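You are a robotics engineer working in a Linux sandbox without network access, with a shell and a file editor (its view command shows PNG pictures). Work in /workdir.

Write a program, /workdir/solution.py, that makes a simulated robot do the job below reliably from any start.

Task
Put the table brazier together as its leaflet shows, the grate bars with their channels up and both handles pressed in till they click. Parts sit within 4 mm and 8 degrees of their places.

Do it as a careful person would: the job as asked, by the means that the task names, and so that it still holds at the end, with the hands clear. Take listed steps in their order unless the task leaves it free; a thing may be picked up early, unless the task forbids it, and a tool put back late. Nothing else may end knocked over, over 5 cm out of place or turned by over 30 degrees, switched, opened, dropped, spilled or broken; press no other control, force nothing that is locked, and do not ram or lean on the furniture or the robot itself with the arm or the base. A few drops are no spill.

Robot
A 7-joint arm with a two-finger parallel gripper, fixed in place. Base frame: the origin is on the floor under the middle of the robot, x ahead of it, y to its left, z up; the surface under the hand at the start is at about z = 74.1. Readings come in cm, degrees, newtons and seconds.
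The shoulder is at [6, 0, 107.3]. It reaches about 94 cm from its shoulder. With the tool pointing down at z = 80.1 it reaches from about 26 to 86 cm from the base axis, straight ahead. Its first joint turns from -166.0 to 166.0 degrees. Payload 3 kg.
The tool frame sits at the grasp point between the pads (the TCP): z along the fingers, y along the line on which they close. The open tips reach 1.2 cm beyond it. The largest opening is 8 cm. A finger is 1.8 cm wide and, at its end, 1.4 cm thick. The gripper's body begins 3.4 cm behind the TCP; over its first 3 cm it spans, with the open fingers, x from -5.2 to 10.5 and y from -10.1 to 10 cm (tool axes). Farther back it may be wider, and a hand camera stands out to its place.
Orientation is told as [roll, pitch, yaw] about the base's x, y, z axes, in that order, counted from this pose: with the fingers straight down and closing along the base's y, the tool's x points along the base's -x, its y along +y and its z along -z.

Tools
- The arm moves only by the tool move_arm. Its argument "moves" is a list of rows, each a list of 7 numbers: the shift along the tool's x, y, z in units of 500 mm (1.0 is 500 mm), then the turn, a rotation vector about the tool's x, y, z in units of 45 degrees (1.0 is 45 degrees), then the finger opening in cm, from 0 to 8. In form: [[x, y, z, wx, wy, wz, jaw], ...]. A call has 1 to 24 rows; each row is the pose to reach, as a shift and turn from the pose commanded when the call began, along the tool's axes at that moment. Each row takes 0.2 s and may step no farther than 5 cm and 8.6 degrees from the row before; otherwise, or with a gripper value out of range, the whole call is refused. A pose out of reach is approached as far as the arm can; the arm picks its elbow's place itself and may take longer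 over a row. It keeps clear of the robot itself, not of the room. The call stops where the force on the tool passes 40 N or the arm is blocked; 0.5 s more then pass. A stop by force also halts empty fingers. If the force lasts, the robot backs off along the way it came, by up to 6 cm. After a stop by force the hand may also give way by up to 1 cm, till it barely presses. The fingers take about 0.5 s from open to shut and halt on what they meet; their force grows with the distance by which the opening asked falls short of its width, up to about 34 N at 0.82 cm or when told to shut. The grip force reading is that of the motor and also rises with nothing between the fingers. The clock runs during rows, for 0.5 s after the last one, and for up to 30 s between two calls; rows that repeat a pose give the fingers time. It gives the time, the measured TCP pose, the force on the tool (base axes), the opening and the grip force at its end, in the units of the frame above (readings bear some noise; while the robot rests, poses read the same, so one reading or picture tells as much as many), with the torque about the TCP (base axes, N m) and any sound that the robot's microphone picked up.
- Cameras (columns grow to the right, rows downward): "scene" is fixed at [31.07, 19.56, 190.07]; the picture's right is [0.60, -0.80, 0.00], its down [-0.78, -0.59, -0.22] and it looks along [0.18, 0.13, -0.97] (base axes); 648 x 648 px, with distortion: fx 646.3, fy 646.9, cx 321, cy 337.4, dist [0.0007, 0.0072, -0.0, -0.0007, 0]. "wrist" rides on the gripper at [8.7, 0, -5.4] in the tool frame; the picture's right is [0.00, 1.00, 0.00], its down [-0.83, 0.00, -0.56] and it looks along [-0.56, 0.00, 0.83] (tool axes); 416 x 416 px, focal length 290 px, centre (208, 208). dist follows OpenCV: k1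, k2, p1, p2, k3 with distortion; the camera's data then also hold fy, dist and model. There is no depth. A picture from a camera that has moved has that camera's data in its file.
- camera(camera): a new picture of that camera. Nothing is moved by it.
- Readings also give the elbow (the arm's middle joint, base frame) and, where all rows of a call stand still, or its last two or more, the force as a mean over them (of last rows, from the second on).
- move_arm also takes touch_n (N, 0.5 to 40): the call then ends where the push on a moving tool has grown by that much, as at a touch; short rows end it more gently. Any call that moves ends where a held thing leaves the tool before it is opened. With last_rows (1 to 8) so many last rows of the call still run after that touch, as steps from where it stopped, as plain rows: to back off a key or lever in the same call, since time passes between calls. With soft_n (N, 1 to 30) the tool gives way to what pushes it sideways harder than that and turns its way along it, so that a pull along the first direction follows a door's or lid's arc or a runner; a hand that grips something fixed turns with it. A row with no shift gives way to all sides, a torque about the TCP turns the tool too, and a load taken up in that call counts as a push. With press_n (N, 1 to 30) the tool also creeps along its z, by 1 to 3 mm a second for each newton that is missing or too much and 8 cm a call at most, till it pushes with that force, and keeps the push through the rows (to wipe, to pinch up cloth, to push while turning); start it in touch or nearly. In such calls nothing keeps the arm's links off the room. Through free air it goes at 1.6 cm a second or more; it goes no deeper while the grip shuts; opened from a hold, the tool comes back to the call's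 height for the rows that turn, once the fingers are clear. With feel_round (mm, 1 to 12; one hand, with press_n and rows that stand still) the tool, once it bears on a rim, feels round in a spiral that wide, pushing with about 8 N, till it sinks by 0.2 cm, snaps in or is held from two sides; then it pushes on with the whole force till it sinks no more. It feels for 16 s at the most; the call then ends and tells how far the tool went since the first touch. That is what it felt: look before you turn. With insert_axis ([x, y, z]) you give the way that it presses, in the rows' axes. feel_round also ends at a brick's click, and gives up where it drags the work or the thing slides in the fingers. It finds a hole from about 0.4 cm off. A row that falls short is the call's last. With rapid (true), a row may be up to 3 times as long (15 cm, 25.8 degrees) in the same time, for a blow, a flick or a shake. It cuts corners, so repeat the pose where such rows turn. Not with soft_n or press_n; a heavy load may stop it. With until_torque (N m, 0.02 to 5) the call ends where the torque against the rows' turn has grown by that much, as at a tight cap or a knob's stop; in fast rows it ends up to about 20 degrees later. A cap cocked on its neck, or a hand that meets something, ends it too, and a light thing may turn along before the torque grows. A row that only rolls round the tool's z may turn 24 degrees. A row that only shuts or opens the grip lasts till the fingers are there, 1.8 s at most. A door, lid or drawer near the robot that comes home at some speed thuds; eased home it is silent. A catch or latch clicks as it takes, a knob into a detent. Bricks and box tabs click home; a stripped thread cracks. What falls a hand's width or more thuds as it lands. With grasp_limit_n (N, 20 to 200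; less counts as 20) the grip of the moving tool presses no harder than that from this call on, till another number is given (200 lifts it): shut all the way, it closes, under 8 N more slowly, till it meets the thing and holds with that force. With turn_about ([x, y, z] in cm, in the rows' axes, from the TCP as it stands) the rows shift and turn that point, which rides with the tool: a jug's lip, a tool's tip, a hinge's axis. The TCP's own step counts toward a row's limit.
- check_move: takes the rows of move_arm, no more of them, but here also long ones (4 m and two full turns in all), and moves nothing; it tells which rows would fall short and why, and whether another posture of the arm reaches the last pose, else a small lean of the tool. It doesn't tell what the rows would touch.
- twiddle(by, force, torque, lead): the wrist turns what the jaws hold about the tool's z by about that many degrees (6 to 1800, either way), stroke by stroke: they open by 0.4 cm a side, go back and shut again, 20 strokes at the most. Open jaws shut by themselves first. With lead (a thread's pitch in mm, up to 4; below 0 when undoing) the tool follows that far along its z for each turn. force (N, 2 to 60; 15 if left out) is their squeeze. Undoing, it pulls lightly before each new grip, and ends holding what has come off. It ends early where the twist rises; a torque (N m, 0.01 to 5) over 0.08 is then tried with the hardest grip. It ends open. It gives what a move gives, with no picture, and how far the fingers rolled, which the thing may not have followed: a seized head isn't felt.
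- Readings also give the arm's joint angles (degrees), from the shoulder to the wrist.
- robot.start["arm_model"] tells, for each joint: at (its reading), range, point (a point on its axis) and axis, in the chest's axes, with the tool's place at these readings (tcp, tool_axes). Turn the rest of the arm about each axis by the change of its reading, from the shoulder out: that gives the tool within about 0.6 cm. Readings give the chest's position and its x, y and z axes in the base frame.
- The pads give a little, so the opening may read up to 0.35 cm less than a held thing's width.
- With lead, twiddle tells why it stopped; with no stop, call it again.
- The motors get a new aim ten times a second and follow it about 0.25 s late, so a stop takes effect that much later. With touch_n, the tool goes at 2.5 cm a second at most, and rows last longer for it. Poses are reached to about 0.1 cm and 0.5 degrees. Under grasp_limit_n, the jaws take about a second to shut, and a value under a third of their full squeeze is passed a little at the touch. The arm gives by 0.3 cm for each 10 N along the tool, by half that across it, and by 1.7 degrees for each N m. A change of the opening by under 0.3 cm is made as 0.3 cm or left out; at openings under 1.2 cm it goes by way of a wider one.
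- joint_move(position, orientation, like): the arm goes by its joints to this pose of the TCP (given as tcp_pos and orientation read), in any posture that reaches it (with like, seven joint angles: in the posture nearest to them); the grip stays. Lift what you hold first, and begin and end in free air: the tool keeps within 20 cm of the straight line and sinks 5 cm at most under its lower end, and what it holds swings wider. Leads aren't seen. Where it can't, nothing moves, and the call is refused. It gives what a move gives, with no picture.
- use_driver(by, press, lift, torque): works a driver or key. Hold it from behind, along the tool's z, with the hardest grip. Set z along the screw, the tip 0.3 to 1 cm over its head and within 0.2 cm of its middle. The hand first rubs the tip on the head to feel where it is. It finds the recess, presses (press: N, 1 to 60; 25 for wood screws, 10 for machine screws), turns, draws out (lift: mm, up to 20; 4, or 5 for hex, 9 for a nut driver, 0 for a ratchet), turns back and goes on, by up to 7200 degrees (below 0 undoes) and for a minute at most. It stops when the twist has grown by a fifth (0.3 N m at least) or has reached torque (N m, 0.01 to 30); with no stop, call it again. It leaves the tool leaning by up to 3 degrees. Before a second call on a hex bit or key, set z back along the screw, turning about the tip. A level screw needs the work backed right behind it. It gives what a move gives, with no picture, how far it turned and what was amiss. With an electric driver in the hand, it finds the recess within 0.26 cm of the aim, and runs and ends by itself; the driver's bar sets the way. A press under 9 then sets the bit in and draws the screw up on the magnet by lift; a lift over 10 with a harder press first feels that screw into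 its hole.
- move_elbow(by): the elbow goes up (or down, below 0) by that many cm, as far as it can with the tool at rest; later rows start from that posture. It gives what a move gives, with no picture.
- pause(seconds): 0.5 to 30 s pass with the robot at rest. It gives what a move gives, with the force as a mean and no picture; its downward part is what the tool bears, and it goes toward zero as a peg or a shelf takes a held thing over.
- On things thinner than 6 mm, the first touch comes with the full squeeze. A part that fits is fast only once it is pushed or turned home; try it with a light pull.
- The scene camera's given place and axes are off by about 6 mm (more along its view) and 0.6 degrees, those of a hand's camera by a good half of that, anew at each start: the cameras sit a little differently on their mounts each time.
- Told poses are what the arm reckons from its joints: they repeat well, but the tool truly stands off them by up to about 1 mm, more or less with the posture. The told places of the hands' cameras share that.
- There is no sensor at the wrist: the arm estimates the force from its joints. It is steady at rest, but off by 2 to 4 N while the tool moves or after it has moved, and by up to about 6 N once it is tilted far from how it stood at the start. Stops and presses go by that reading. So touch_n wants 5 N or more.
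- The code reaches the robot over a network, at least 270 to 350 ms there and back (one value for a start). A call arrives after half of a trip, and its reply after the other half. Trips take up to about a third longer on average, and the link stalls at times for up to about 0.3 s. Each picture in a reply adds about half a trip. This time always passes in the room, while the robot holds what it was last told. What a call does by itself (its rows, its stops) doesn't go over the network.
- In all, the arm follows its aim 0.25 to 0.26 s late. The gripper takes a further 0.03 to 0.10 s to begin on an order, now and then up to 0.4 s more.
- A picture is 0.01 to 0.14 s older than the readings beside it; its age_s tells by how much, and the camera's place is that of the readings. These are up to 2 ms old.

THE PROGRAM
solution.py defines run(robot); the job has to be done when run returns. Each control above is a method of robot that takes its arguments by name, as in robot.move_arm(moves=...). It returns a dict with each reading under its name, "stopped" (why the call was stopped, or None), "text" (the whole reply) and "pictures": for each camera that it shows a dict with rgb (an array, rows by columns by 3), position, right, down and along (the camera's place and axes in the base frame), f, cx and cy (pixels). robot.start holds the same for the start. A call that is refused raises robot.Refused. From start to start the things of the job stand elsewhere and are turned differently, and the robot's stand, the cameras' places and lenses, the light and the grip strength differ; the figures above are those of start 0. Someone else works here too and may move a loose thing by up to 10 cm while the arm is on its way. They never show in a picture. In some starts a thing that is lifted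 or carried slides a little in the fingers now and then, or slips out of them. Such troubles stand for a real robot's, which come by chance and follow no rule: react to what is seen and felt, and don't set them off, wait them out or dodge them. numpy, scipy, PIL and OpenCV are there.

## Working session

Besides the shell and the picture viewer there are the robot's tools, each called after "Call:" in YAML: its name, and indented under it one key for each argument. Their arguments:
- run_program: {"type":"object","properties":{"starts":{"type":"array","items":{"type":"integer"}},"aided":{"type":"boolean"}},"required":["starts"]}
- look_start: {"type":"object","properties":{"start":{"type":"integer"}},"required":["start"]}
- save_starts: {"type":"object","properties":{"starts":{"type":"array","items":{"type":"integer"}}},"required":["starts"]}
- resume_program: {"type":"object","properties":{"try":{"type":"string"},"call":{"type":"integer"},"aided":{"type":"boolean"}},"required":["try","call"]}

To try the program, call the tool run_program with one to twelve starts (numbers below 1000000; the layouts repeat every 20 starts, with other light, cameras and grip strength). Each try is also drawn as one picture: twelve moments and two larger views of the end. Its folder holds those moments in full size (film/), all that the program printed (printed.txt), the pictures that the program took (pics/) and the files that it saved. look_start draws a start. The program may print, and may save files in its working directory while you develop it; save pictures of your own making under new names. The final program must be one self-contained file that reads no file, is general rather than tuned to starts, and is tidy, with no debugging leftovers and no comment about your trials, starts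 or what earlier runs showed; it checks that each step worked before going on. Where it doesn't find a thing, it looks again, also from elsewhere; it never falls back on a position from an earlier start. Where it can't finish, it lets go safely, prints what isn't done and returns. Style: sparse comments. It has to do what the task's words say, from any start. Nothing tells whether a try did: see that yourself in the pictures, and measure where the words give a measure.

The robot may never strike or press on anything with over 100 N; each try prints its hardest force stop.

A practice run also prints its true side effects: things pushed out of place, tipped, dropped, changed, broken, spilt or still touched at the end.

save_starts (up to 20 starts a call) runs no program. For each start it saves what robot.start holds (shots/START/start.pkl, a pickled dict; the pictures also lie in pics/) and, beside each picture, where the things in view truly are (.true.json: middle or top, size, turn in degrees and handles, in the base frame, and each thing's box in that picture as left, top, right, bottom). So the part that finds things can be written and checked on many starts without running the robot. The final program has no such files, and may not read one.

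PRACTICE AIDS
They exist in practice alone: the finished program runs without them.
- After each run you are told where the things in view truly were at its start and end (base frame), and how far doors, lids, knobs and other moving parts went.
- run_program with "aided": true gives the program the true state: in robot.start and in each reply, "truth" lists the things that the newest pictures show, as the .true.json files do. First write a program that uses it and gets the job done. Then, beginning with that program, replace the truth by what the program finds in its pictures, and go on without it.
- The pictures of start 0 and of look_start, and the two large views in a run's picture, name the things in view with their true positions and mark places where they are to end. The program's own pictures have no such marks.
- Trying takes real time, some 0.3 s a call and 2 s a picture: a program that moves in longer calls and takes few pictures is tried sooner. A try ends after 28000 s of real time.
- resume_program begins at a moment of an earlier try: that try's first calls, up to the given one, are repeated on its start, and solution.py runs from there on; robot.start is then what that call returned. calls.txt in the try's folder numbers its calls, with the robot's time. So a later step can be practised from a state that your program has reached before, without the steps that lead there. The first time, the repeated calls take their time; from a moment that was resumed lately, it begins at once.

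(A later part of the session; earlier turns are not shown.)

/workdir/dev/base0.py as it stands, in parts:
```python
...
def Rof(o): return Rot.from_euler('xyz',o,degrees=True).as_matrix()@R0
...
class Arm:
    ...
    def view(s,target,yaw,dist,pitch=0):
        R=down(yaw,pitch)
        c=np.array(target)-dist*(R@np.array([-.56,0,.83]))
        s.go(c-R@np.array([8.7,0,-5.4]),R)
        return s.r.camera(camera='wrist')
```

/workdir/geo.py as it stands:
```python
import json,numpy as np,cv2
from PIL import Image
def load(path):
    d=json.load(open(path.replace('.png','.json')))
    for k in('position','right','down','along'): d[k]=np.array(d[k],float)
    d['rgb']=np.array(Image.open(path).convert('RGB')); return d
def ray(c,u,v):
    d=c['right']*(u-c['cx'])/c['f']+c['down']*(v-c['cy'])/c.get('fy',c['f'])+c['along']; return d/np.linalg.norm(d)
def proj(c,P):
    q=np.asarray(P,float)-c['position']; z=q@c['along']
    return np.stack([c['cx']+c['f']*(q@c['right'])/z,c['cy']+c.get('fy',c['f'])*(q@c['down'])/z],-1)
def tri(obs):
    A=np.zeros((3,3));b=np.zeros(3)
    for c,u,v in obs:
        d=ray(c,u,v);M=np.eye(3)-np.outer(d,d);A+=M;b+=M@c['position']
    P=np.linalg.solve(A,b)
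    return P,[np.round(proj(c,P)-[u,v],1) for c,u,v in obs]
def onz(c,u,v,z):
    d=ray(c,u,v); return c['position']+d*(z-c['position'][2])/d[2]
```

View /workdir/v/a.png

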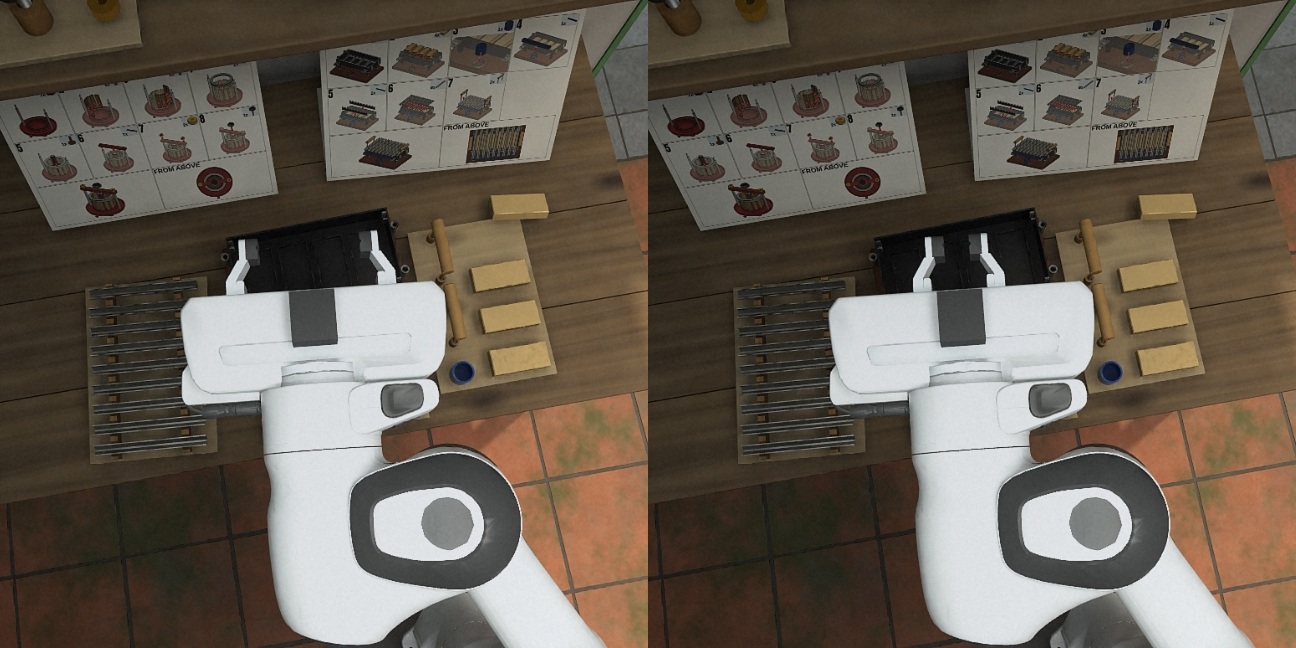

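View /workdir/v/b.png

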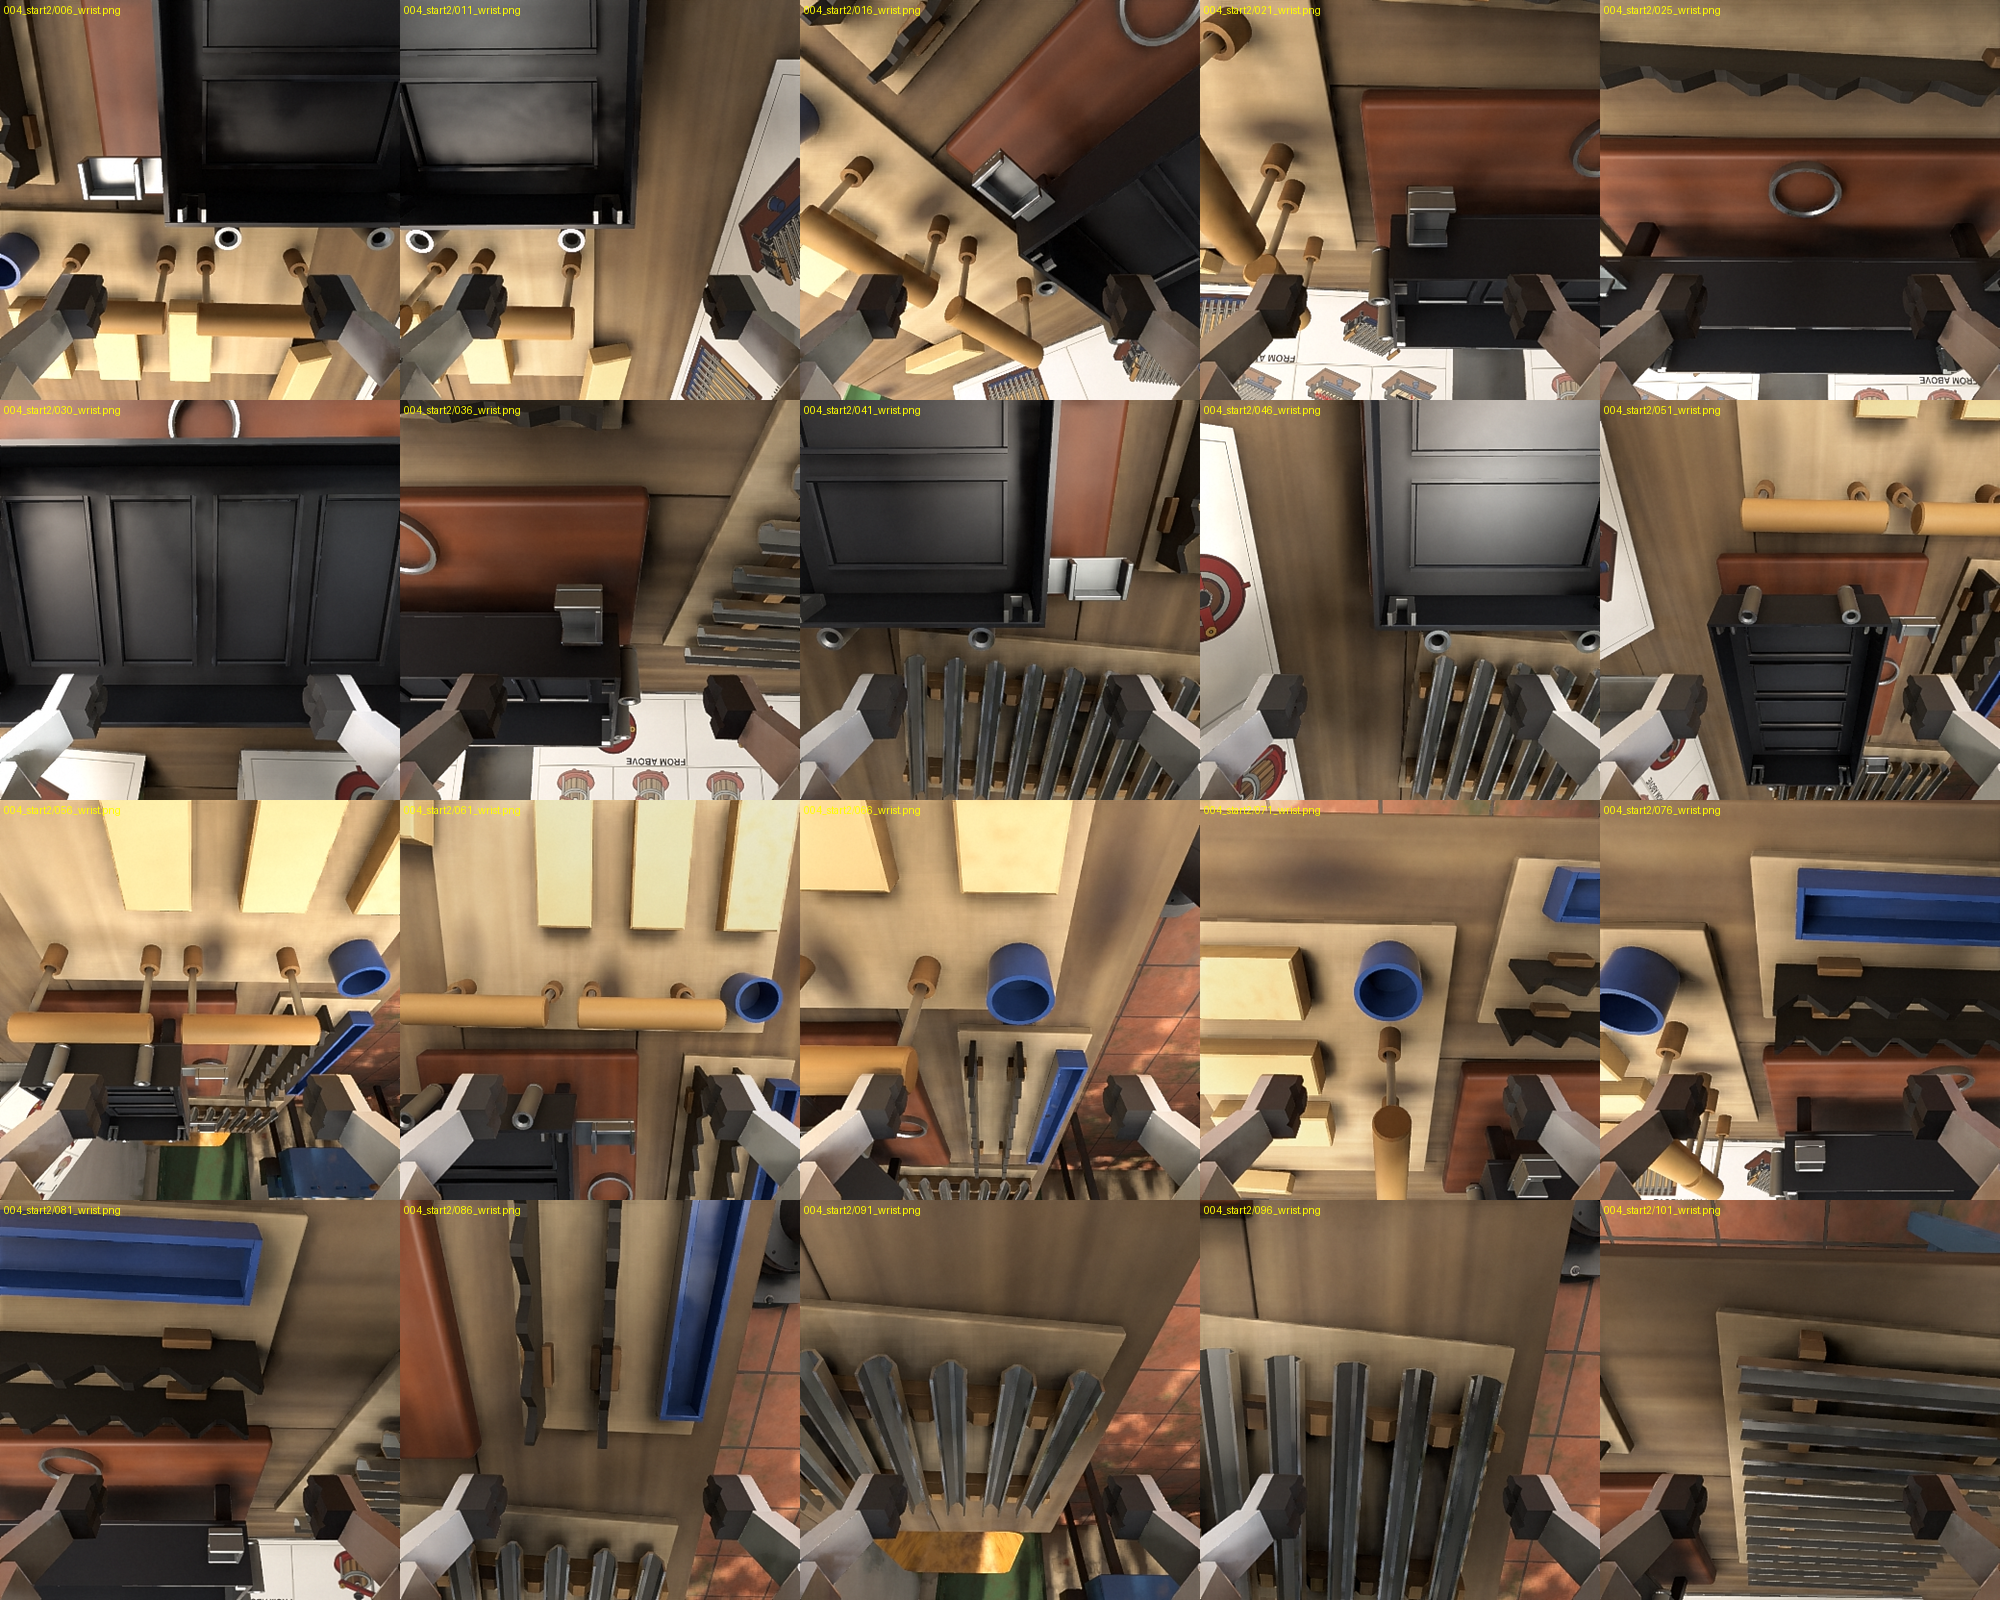

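```bash
cd /workdir; cat > t1.py <<'E'
from geo import *
P='runs/002_start2/pics/'
C={k:load(P+f'{k:03d}_wrist.png') for k in(4,7,9,12,14,17)}
off={4:(0,0),7:(640,0),9:(1280,0),12:(0,640),14:(640,640),17:(1280,640)}
a=np.radians(-83);M=np.array([[np.cos(a),np.sin(a),0],[-np.sin(a),np.cos(a),0],[0,0,1]])
def T(n,*o,s=416/640,C=C,off=off,loc=True):
    p,r=tri([(C[k],(x-off[k][0])*s,(y-off[k][1])*s) for k,x,y in o]);print(n,np.round(M@(p-[66.3,18.7,74.0]) if loc else p,2),np.abs(r).max())
T('sockFR',(4,119,309),(7,717,340),(9,1529,326),(17,1562,1051))
T('sockBR',(4,130,412),(9,1541,495),(17,1719,1070))
T('sockFL',(4,529,309),(7,1220,340),(12,407,964),(14,1019,1068))
T('sockBL',(4,518,412),(12,394,1137),(14,830,1088))
T('ring',(4,324,217),(7,968,193),(12,57,766))
T('boardR',(4,139,185),(7,724,147),(9,1524,63))
T('boardL',(4,508,185),(7,1217,147),(12,412,701))
T('rimFR',(7,717,294),(9,1548,235),(17,1497,1033))
T('rimBR',(9,1561,551),(17,1787,1066))
T('rimFL',(7,1225,294),(12,391,872),(14,1102,1044))
T('brk out front',(4,139,197),(9,1577,80),(17,1405,990))
T('brk in front',(4,174,197),(9,1643,80),(17,1404,952))
T('brk in back',(9,1641,184),(17,1475,953))
T('bay0 fr',(4,172,282),(9,1606,257),(17,1550,962))
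T('bay0 bl',(4,245,410),(9,1709,467),(17,1781,905))
T('bay0 fl',(4,242,282),(9,1731,257),(17,1560,868))
T('bay1 fr',(4,254,282),(9,1756,257),(17,1563,842))
P='runs/004_start2/pics/'
ks=[6,11,16,21,25,30,36,41,46,51,56,61,66,71,76,81,86,91,96,101]
C={k:load(P+f'{k:03d}_wrist.png') for k in ks};off={k:(400*(i%5),400*(i//5)) for i,k in enumerate(ks)}
k=dict(s=416/400,C=C,off=off,loc=False)
T('cup top',(56,362,977),(61,757,999),(66,1021,1000),(71,1388,990),**k)
T('peg',(56,289,969),(66,922,990),(71,1389,1054),**k)
T('peg2',(56,191,967),(61,588,992),(51,1903,497),**k)
T('hend',(56,183,1030),(61,579,1013),(51,1917,518),**k)
T('hend2',(56,320,1032),(61,726,1015),(71,1391,1123),**k)
from PIL import Image
W=Image.new('RGB',(1800,1200))
def put(f,box,i,g=1):
    im=Image.open(P+f).crop(box).resize((600,600),Image.BICUBIC)
    im=Image.fromarray((255*(np.array(im)/255.)**g).astype(np.uint8));W.paste(im,(600*(i%3),600*(i//3)))
put('109_scene.png',(255,205,375,325),0);put('041_wrist.png',(185,160,305,280),1,.6);put('046_wrist.png',(170,175,270,275),2,.6)
put('091_wrist.png',(110,150,260,300),3,.7);put('081_wrist.png',(130,100,290,260),4,.6);put('051_wrist.png',(145,290,305,416),5,.6)
W.save('v/a.png')
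s=load(P+'109_scene.png');print(proj(s,[[52,20,140],[52,21,140],[53,20,140]]))
E
python3 t1.py
```

```text
sockFR [14.18 -1.6   9.51] 3.0
sockBR [14.24  6.2   9.48] 2.5
sockFL [-14.6   -1.78   9.61] 2.1
sockBL [-14.84   6.13   9.28] 2.0
ring [-0.37 -7.74  1.99] 1.0
boardR [ 15.16 -10.26   0.63] 1.4
boardL [-15.72 -10.29   1.1 ] 1.0
rimFR [13.43 -4.64  9.56] 4.1
rimBR [13.62  9.58  9.42] 1.3
rimFL [-13.8   -4.9    9.72] 3.4
brk out front [12.5  -9.11  8.56] 3.2
brk in front [10.46 -9.12  8.21] 5.4
brk in back [10.57 -6.05  7.95] 1.1
bay0 fr [11.6  -2.89  5.94] 3.6
bay0 bl [6.4  7.5  6.33] 3.1
bay0 fl [ 6.45 -2.9   5.71] 5.7
bay1 fr [ 5.41 -2.88  5.51] 4.3
cup top [49.08 -4.84 77.46] 3.8
peg [54.6  -4.13 76.63] 4.0
peg2 [62.69 -3.61 76.75] 3.5
hend [63.19 -3.41 82.19] 2.9
hend2 [53.73 -4.28 82.26] 5.6
[[318.85315341 247.65317509]
 [306.1793503  248.43992562]
 [318.04341817 235.54951024]]
```

View /workdir/v/a.png

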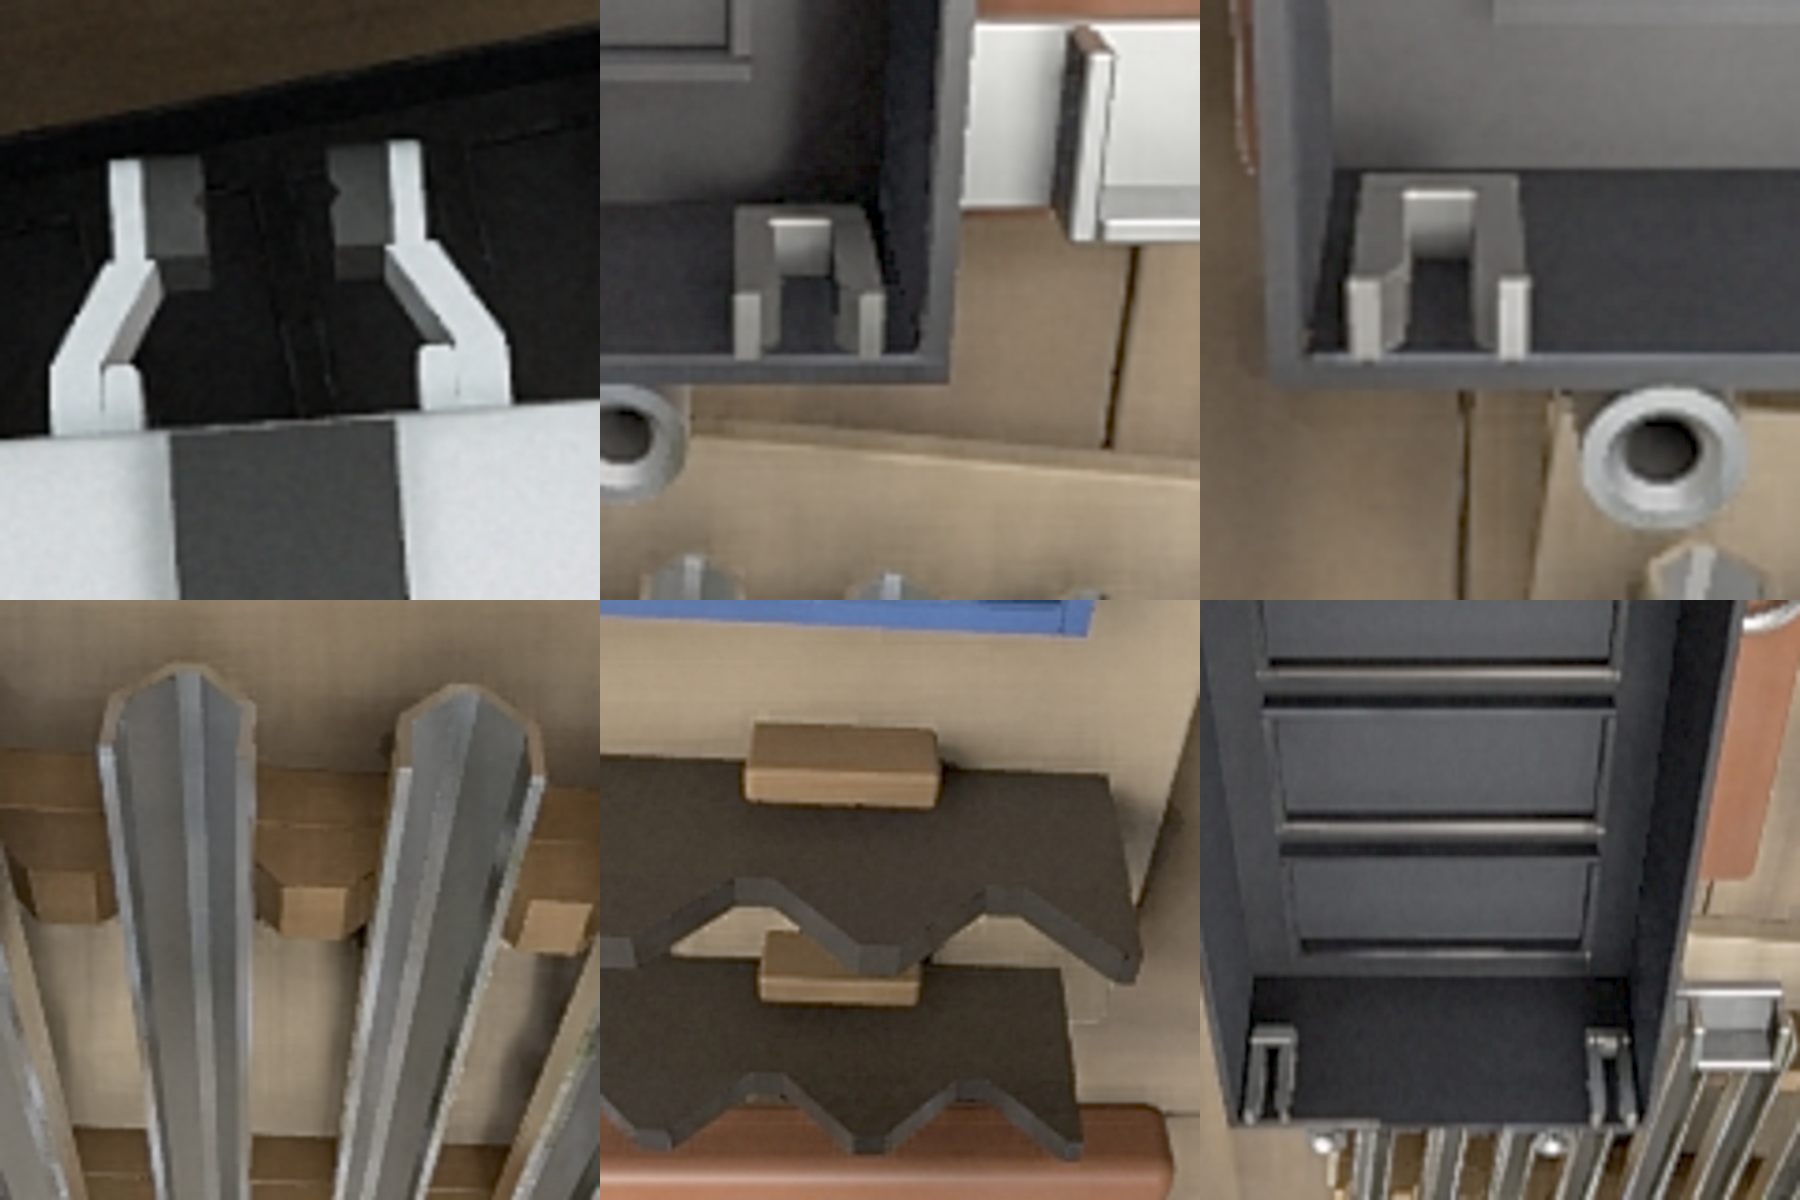

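```bash
cd /workdir; cat > t2.py <<'E'
import pickle,numpy as np
from PIL import Image
exec(open('dev/base0.py').read())
W=Image.new('RGB',(416*4,150*5))
for s in range(20):
    st=pickle.load(open(f'shots/{s}/start.pkl','rb'));c=st['pictures']['wrist'];R=Rof(st['orientation'])
    if s<8:print(s,st['orientation'],np.round(R.T@(c['position']-np.array(st['tcp_pos'])),2),np.round(R.T@c['right'],4),np.round(R.T@c['along'],4),st['opening'],st['joint angles'])
    W.paste(Image.fromarray(c['rgb'][266:]),(416*(s%4),150*(s//4)))
W.save('v/a.png')
E
python3 t2.py
```

```text
0 [0.0, 0.0, 0.0] [ 8.63  0.02 -5.31] [-4.e-04  1.e+00  1.e-03] [-0.5629 -0.0011  0.8265] 7.99 [14.7, -15.1, 0.1, 147.0, 0.0, 48.1, 14.8]
1 [0.0, -0.2, 0.0] [ 8.63  0.   -5.32] [0.e+00 1.e+00 4.e-04] [-5.617e-01 -3.000e-04  8.273e-01] 8.0 [-20.3, -29.3, -1.3, 149.5, -0.7, 59.6, -21.1]
2 [0.0, 0.0, 0.0] [ 8.63  0.01 -5.3 ] [-3.e-04  1.e+00  4.e-04] [-5.628e-01 -5.000e-04  8.265e-01] 8.01 [63.4, -2.3, 1.6, 123.1, 0.1, 59.2, 65.0]
3 [0.0, 0.0, 0.1] [ 8.65  0.01 -5.28] [-9.e-04  1.e+00 -1.e-03] [-5.634e-01  3.000e-04  8.261e-01] 8.01 [61.1, -3.4, 0.2, 121.8, 0.0, 61.6, 61.2]
4 [0.0, 0.0, 0.0] [ 8.63  0.03 -5.31] [-3.e-04  1.e+00 -5.e-04] [-5.612e-01  2.000e-04  8.277e-01] 8.01 [54.6, -6.1, 0.3, 131.6, 0.0, 54.5, 54.8]
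5 [0.0, 0.0, 0.0] [ 8.63  0.   -5.3 ] [1.4e-03 1.0e+00 7.0e-04] [-5.628e-01  3.000e-04  8.265e-01] 7.99 [11.0, -16.3, 0.0, 146.2, 0.0, 50.1, 11.0]
6 [0.0, 0.0, 0.0] [ 8.64  0.02 -5.29] [-4.0e-04  1.0e+00 -1.3e-03] [-5.619e-01  8.000e-04  8.272e-01] 8.0 [23.9, -11.3, 0.4, 145.0, 0.1, 46.3, 24.2]
7 [0.0, 0.2, 0.0] [ 8.58  0.   -5.31] [-4.0e-04  1.0e+00 -1.6e-03] [-0.562   0.0011  0.8271] 8.01 [36.2, -42.7, -11.1, 151.4, -7.8, 71.1, 30.5]
```

View /workdir/v/a.png

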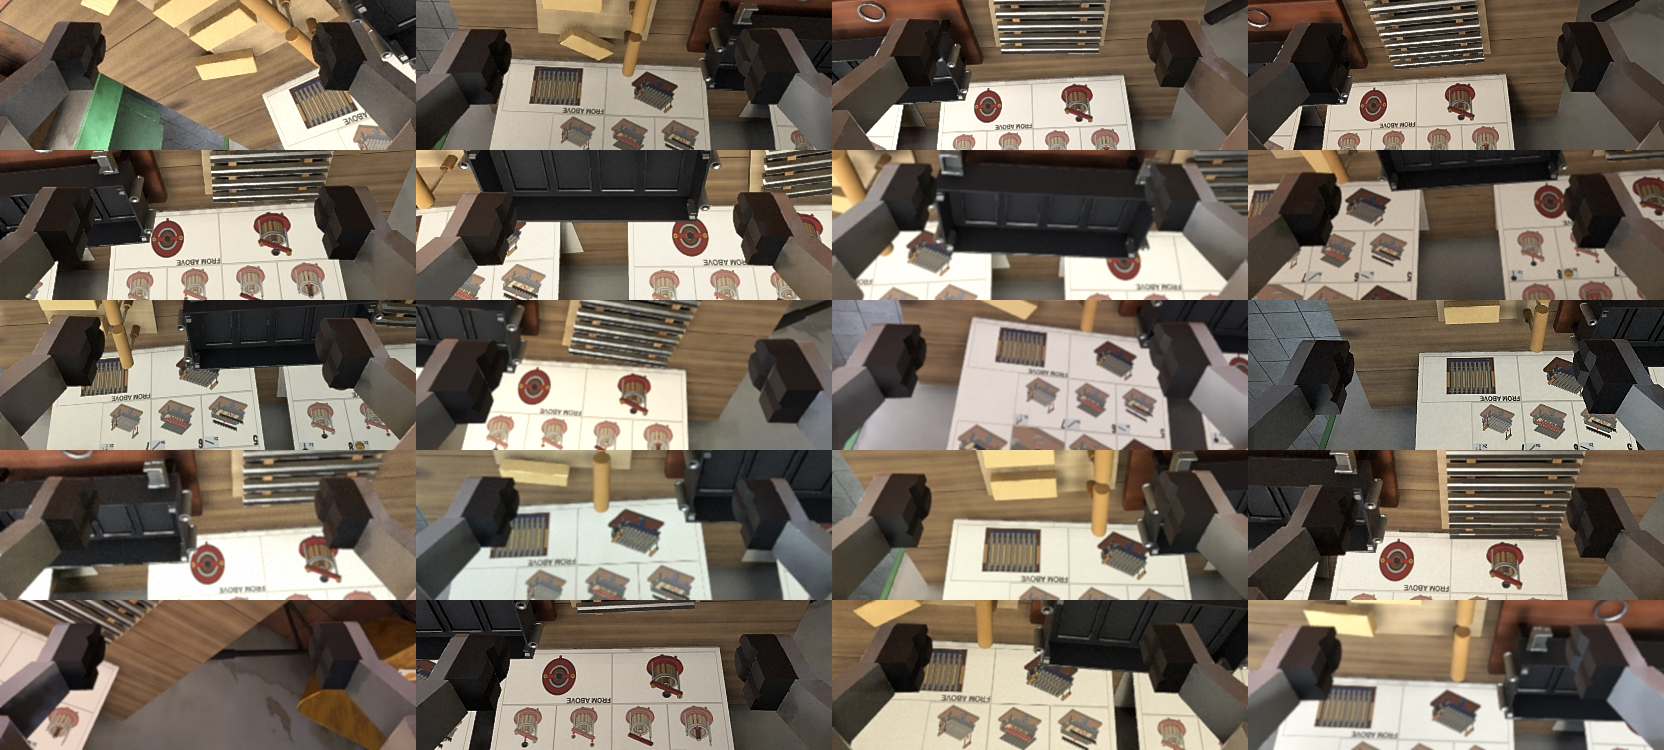

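```bash
cd /workdir; mkdir -p src; cat > src/a_geom.py <<'E'
"""Assembles the table brazier: bricks, grease pot, gutter, combs, grate bars, handles.

Every part is found by fitting the edges of a solid model to the pictures.
Lengths are in cm, angles in degrees, poses are 4x4 matrices in the base frame.
"""
import itertools

import cv2
import numpy as np
from scipy.spatial import ConvexHull
from scipy.spatial.transform import Rotation

UP = np.array([0.0, 0.0, 1.0])


# ---------------------------------------------------------------- poses

def shift(x=0.0, y=0.0, z=0.0):
    T = np.eye(4)
    T[:3, 3] = x, y, z
    return T


def turn(x=0.0, y=0.0, z=0.0):
    T = np.eye(4)
    T[:3, :3] = Rotation.from_rotvec([x, y, z], degrees=True).as_matrix()
    return T


def twist(d):
    return shift(*d[:3]) @ turn(*d[3:])


def untwist(T):
    return np.r_[T[:3, 3], Rotation.from_matrix(T[:3, :3]).as_rotvec(degrees=True)]


def inv(T):
    return np.linalg.inv(T)


def carry(T, points):
    return np.asarray(points, float) @ T[:3, :3].T + T[:3, 3]


def unit(v):
    return v / np.maximum(np.linalg.norm(v, axis=-1, keepdims=True), 1e-12)


def wrap(angle, period=360.0):
    return (angle + period / 2) % period - period / 2


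def yaw_of(T):
    return np.degrees(np.arctan2(T[1, 0], T[0, 0]))


def tilt_of(T):
    return np.degrees(np.arccos(np.clip(T[2, 2], -1, 1)))


def level(position, yaw):
    return shift(*position) @ turn(z=yaw)


# ---------------------------------------------------------------- solid models

def span(a):
    return (-a, a) if np.isscalar(a) else a


def box(x, y, z):
    return np.array(list(itertools.product(span(x), span(y), span(z))), float)


def prism(outline, axis, extent):
    return np.array([np.insert(np.array(p, float), axis, e) for e in span(extent) for p in outline])


def rod(radius, axis, extent, at=(0, 0), sides=24):
    a = np.arange(sides) * 2 * np.pi / sides
    return prism(np.c_[np.cos(a), np.sin(a)] * radius + at, axis, extent)


def hoop(radius, z, at=(0, 0), sides=24):
    a = np.arange(sides + 1) * 2 * np.pi / sides
    radius = radius / np.cos(np.pi / sides)
    return np.c_[at[0] + radius * np.cos(a), at[1] + radius * np.sin(a), np.full(sides + 1, z)]


def both_ends(solids):
    return [s * [side, 1, 1] for s in solids for side in (1, -1)]


class Shape:
    """A union of convex solids, with points along its edges. Lines lie on faces that look up."""

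    def __init__(self, solids, lines=(), blind=(), step=0.4):
        self.solids = list(solids) + list(blind)
        hulls = [ConvexHull(s) for s in self.solids]
        self.planes = [np.unique(h.equations.round(6), axis=0) for h in hulls]
        self.bounds = np.array([[s.min(0), s.max(0)] for s in self.solids])
        self.corners = np.vstack(list(solids) + list(lines))
        edges, first = [], 0
        for solid, hull in zip(solids, hulls):
            normal = hull.equations[:, :3]
            for f, others in enumerate(hull.neighbors):
                for k, g in enumerate(others):
                    if f < g and normal[f] @ normal[g] < 0.9999:
                        i, j = np.delete(hull.simplices[f], k) + first
                        edges.append((i, j, normal[f], normal[g], False))
            first += len(solid)
        for line in lines:
            edges += [(first + i, first + i + 1, UP, UP, True) for i in range(len(line) - 1)]
            first += len(line)
        rows = []
        for i, j, a, b, drawn in edges:
            n = max(1, round(np.linalg.norm(self.corners[j] - self.corners[i]) / step))
            rows += [(i, j, (k + 0.5) / n, drawn, *a, *b) for k in range(n)]
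        self._keep(np.array(rows))
        self._keep(self.rows[self._creased() | (self.rows[:, 3] > 0)])

    def _keep(self, rows):
        self.rows = rows
        a, b = self.corners[rows[:, 0].astype(int)], self.corners[rows[:, 1].astype(int)]
        self.points = a + (b - a) * rows[:, 2:3]
        self.tangents = unit(b - a)
        self.left, self.right = rows[:, 4:7], rows[:, 7:10]
        self.round = ((self.left * self.right).sum(1) > 0.95) & (rows[:, 3] == 0)

    def _creased(self):
        a = (np.arange(36)[:, None, None] + 0.37) * np.pi / 18
        ring = np.cos(a) * self.left + np.sin(a) * np.cross(self.tangents, self.left)
        filled = (self.gap((self.points + 0.01 * ring).reshape(-1, 3)) < 0).reshape(36, -1).sum(0)
        return np.where(self.round, filled < 20, (abs(filled - 18) > 1) & (filled < 34))

    def gap(self, points):
        """About how far the points are outside the shape; below zero inside."""
        return np.min([(points @ p[:, :3].T + p[:, 3]).max(1) for p in self.planes], axis=0)

    def hides(self, points, eye, grown=-0.01):
        hidden = np.zeros(len(points), bool)
        rays = eye - points
        rays[abs(rays) < 1e-9] = 1e-9
        for planes, (low, high) in zip(self.planes, self.bounds):
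            a, b = (low - grown - points) / rays, (high + grown - points) / rays
            enter, leave = np.minimum(a, b).max(1), np.maximum(a, b).min(1)
            near = np.flatnonzero(~hidden & (np.maximum(enter, 0) < np.minimum(leave, 1)))
            if len(near):
                rate = rays[near] @ planes[:, :3].T + 1e-12
                t = (grown - planes[:, 3] - points[near] @ planes[:, :3].T) / rate
                enter, leave = np.where(rate < 0, t, 0).max(1), np.where(rate > 0, t, 1).min(1)
                hidden[near] = np.maximum(enter, 0) < np.minimum(leave, 1)
        return hidden

    def facing(self, eye):
        """The edge points seen from the eye, and which of them lie on an outline."""
        rays = unit(eye - self.points)
        a, b = (rays * self.left).sum(1), (rays * self.right).sum(1)
        outline = a * b < 0
        index = np.flatnonzero(outline | (~self.round & (np.minimum(a, b) > 0)))
        index = index[~self.hides(self.points[index], eye)]
        return index, outline[index]
E
cat > src/c_view.py <<'E'


# ---------------------------------------------------------------- pictures

MOUNT = np.array([[0, -0.827, -0.5622, 8.63], [1, 0, 0, 0], [0, -0.5622, 0.827, -5.3], [0, 0, 0, 1]])
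DIRECTIONS = 12


class View:
    """A picture. `errors` holds, for each camera, how it truly sits against its told place."""

    def __init__(self, picture, camera, errors, opening=8.0):
        self.camera, self.errors, self.opening = camera, errors, opening
        self.told = shift(*picture["position"])
        axes = np.array([picture[k] for k in ("right", "down", "along")], float).T
        self.told[:3, :3] = Rotation.from_matrix(axes).as_matrix()
        self.tool = self.told @ inv(MOUNT) if camera == "wrist" else None
        self.focal = np.array([picture["f"], picture.get("fy", picture["f"])])
        self.centre = np.array([picture["cx"], picture["cy"]]) - 0.5
        rgb = np.ascontiguousarray(picture["rgb"], dtype=np.uint8)
        if picture.get("dist") is not None:
            K = np.diag([*self.focal, 1.0])
            K[:2, 2] = self.centre
            rgb = cv2.undistort(rgb, K, np.array(picture["dist"], float))
        self.rgb = rgb
        self.image = cv2.GaussianBlur(rgb.astype(np.float32), (0, 0), 0.6)
        self.size = np.array(rgb.shape[1::-1])
        self._maps = {}

    @property
    def pose(self):
        return self.told @ self.errors[self.camera]

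    def pixels(self, local):
        return local[..., :2] / np.maximum(local[..., 2:], 0.1) * self.focal + self.centre

    def project(self, points):
        return self.pixels(carry(inv(self.pose), points))

    def on_plane(self, pixels, z):
        flat = (np.asarray(pixels, float) - self.centre) / self.focal
        rays = np.concatenate([flat, np.ones_like(flat[..., :1])], -1) @ self.pose[:3, :3].T
        return self.pose[:3, 3] + rays * (z - self.pose[2, 3]) / rays[..., 2:]

    def inside(self, pixels, margin=3):
        return ((pixels > margin) & (pixels < self.size - 1 - margin)).all(-1)

    def sample(self, pixels, image=None):
        grid = np.asarray(pixels, np.float32)
        flat = grid.reshape(len(grid), -1, 2)
        out = cv2.remap(self.image if image is None else image, flat[..., 0], flat[..., 1],
                        cv2.INTER_LINEAR, borderMode=cv2.BORDER_REPLICATE)
        return out.reshape(grid.shape[:-1] + out.shape[2:])

    def fingers(self):
        if self.tool is None:
            return []
        return [(FINGER, self.tool @ turn(z=a) @ shift(y=self.opening / 2)) for a in (0, 180)]

    def clear(self, points, screens=(), fingers=True):
        """Which points are in the picture and behind none of the (shape, pose) screens."""
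        local = carry(inv(self.pose), points)
        free = (local[:, 2] > 2) & self.inside(self.pixels(local))
        for shape, T in list(screens) + (self.fingers() if fingers else []):
            back = inv(T)
            grown = 0.1 if shape is FINGER else -0.02
            free[free] = ~shape.hides(carry(back, points[free]), carry(back, self.pose[:3, 3]), grown)
        return free

    def edges_of(self, shape, T, screens=()):
        index, outline = shape.facing(carry(inv(T), self.pose[:3, 3]))
        free = self.clear(carry(T, shape.points[index]), screens, shape is not FINGER)
        return index[free], outline[free]

    def trace(self, shape, T, index):
        """Camera coordinates, pixels and picture normals of edge points."""
        M = inv(self.pose) @ T
        local = carry(M, shape.points[index])
        pixels = self.pixels(local)
        along = unit(self.pixels(local + 0.01 * shape.tangents[index] @ M[:3, :3].T) - pixels)
        return local, pixels, np.c_[-along[:, 1], along[:, 0]]

    def edge_maps(self, slack):
        """For each direction, how much of an edge lies within `slack` pixels."""
        if 0 not in self._maps:
            gx, gy = (cv2.Sobel(self.image, cv2.CV_32F, *d, scale=1 / 8) for d in ((1, 0), (0, 1)))
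            light = cv2.GaussianBlur(self.image.mean(2), (0, 0), 2) + 40
            xx, xy, yy = ((a * b).sum(2) / light ** 2 for a, b in ((gx, gx), (gx, gy), (gy, gy)))
            self._maps[0] = []
            for a in np.arange(DIRECTIONS) * np.pi / DIRECTIONS:
                c, s = float(np.cos(a)), float(np.sin(a))
                power = c * c * xx + 2 * c * s * xy + s * s * yy
                self._maps[0].append(power / (power + 0.05 ** 2) * (power / (xx + yy + 1e-9)) ** 6)
        if slack not in self._maps:
            maps = []
            for m in self._maps[0]:
                m = cv2.dilate(m, np.ones((2 * int(slack / 2) + 1,) * 2, np.uint8))
                m = cv2.GaussianBlur(m, (0, 0), slack / 2)
                maps.append(m - 0.5 * cv2.blur(m, (21, 21)))
            self._maps[slack] = np.array(maps)
        return self._maps[slack]

    def steps_across(self, pixels, normals, reach):
        """Offsets and strengths of the colour steps along each normal."""
        s = np.arange(-reach - 1, reach + 1.01, 0.5)
        line = pixels[:, None] + s[:, None] * normals[:, None]
        side = np.c_[normals[:, 1], -normals[:, 0]][:, None]
        profile = sum(self.sample(line + k * side) for k in (-1.5, 0, 1.5)) / 3
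        slope = np.linalg.norm(profile[:, 2:] - profile[:, :-2], axis=2)
        a, b, c = slope[:, :-2], slope[:, 1:-1], slope[:, 2:]
        peak = (b > a) & (b >= c)
        offsets = s[2:-2] + np.where(peak, 0.25 * (c - a) / np.maximum(2 * b - a - c, 1e-6), 0)
        power = (b / (profile[:, 2:-2].mean(2) + 40)) ** 2
        return offsets, peak * power / (power + 0.06 ** 2)


def match(view, shape, T, index, spread):
    """Pairs edge points with picture edges: local points, normals, misses and weights."""
    local, pixels, normals = view.trace(shape, T, index)
    offsets, strength = view.steps_across(pixels, normals, np.ceil(2.5 * spread))
    likely = strength * np.exp(-0.5 * (offsets / spread) ** 2)
    best = np.arange(len(index)), likely.argmax(1)
    return local, normals, offsets[best], likely[best]
E
cat > t3.py <<'E'
from PIL import Image
import numpy as np
W=Image.new('RGB',(1800,900))
for i,(f,b,g) in enumerate([('runs/003_start2/pics/007_wrist.png',(286,276,416,406),.6),('runs/004_start2/pics/066_wrist.png',(286,276,416,406),.8)]):
    im=Image.open(f).crop(b).resize((900,900),Image.BICUBIC)
    W.paste(Image.fromarray((255*(np.array(im)/255.)**g).astype(np.uint8)),(900*i,0))
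W.save('v/a.png')
E
python3 t3.py
```

```text
(no output)
```

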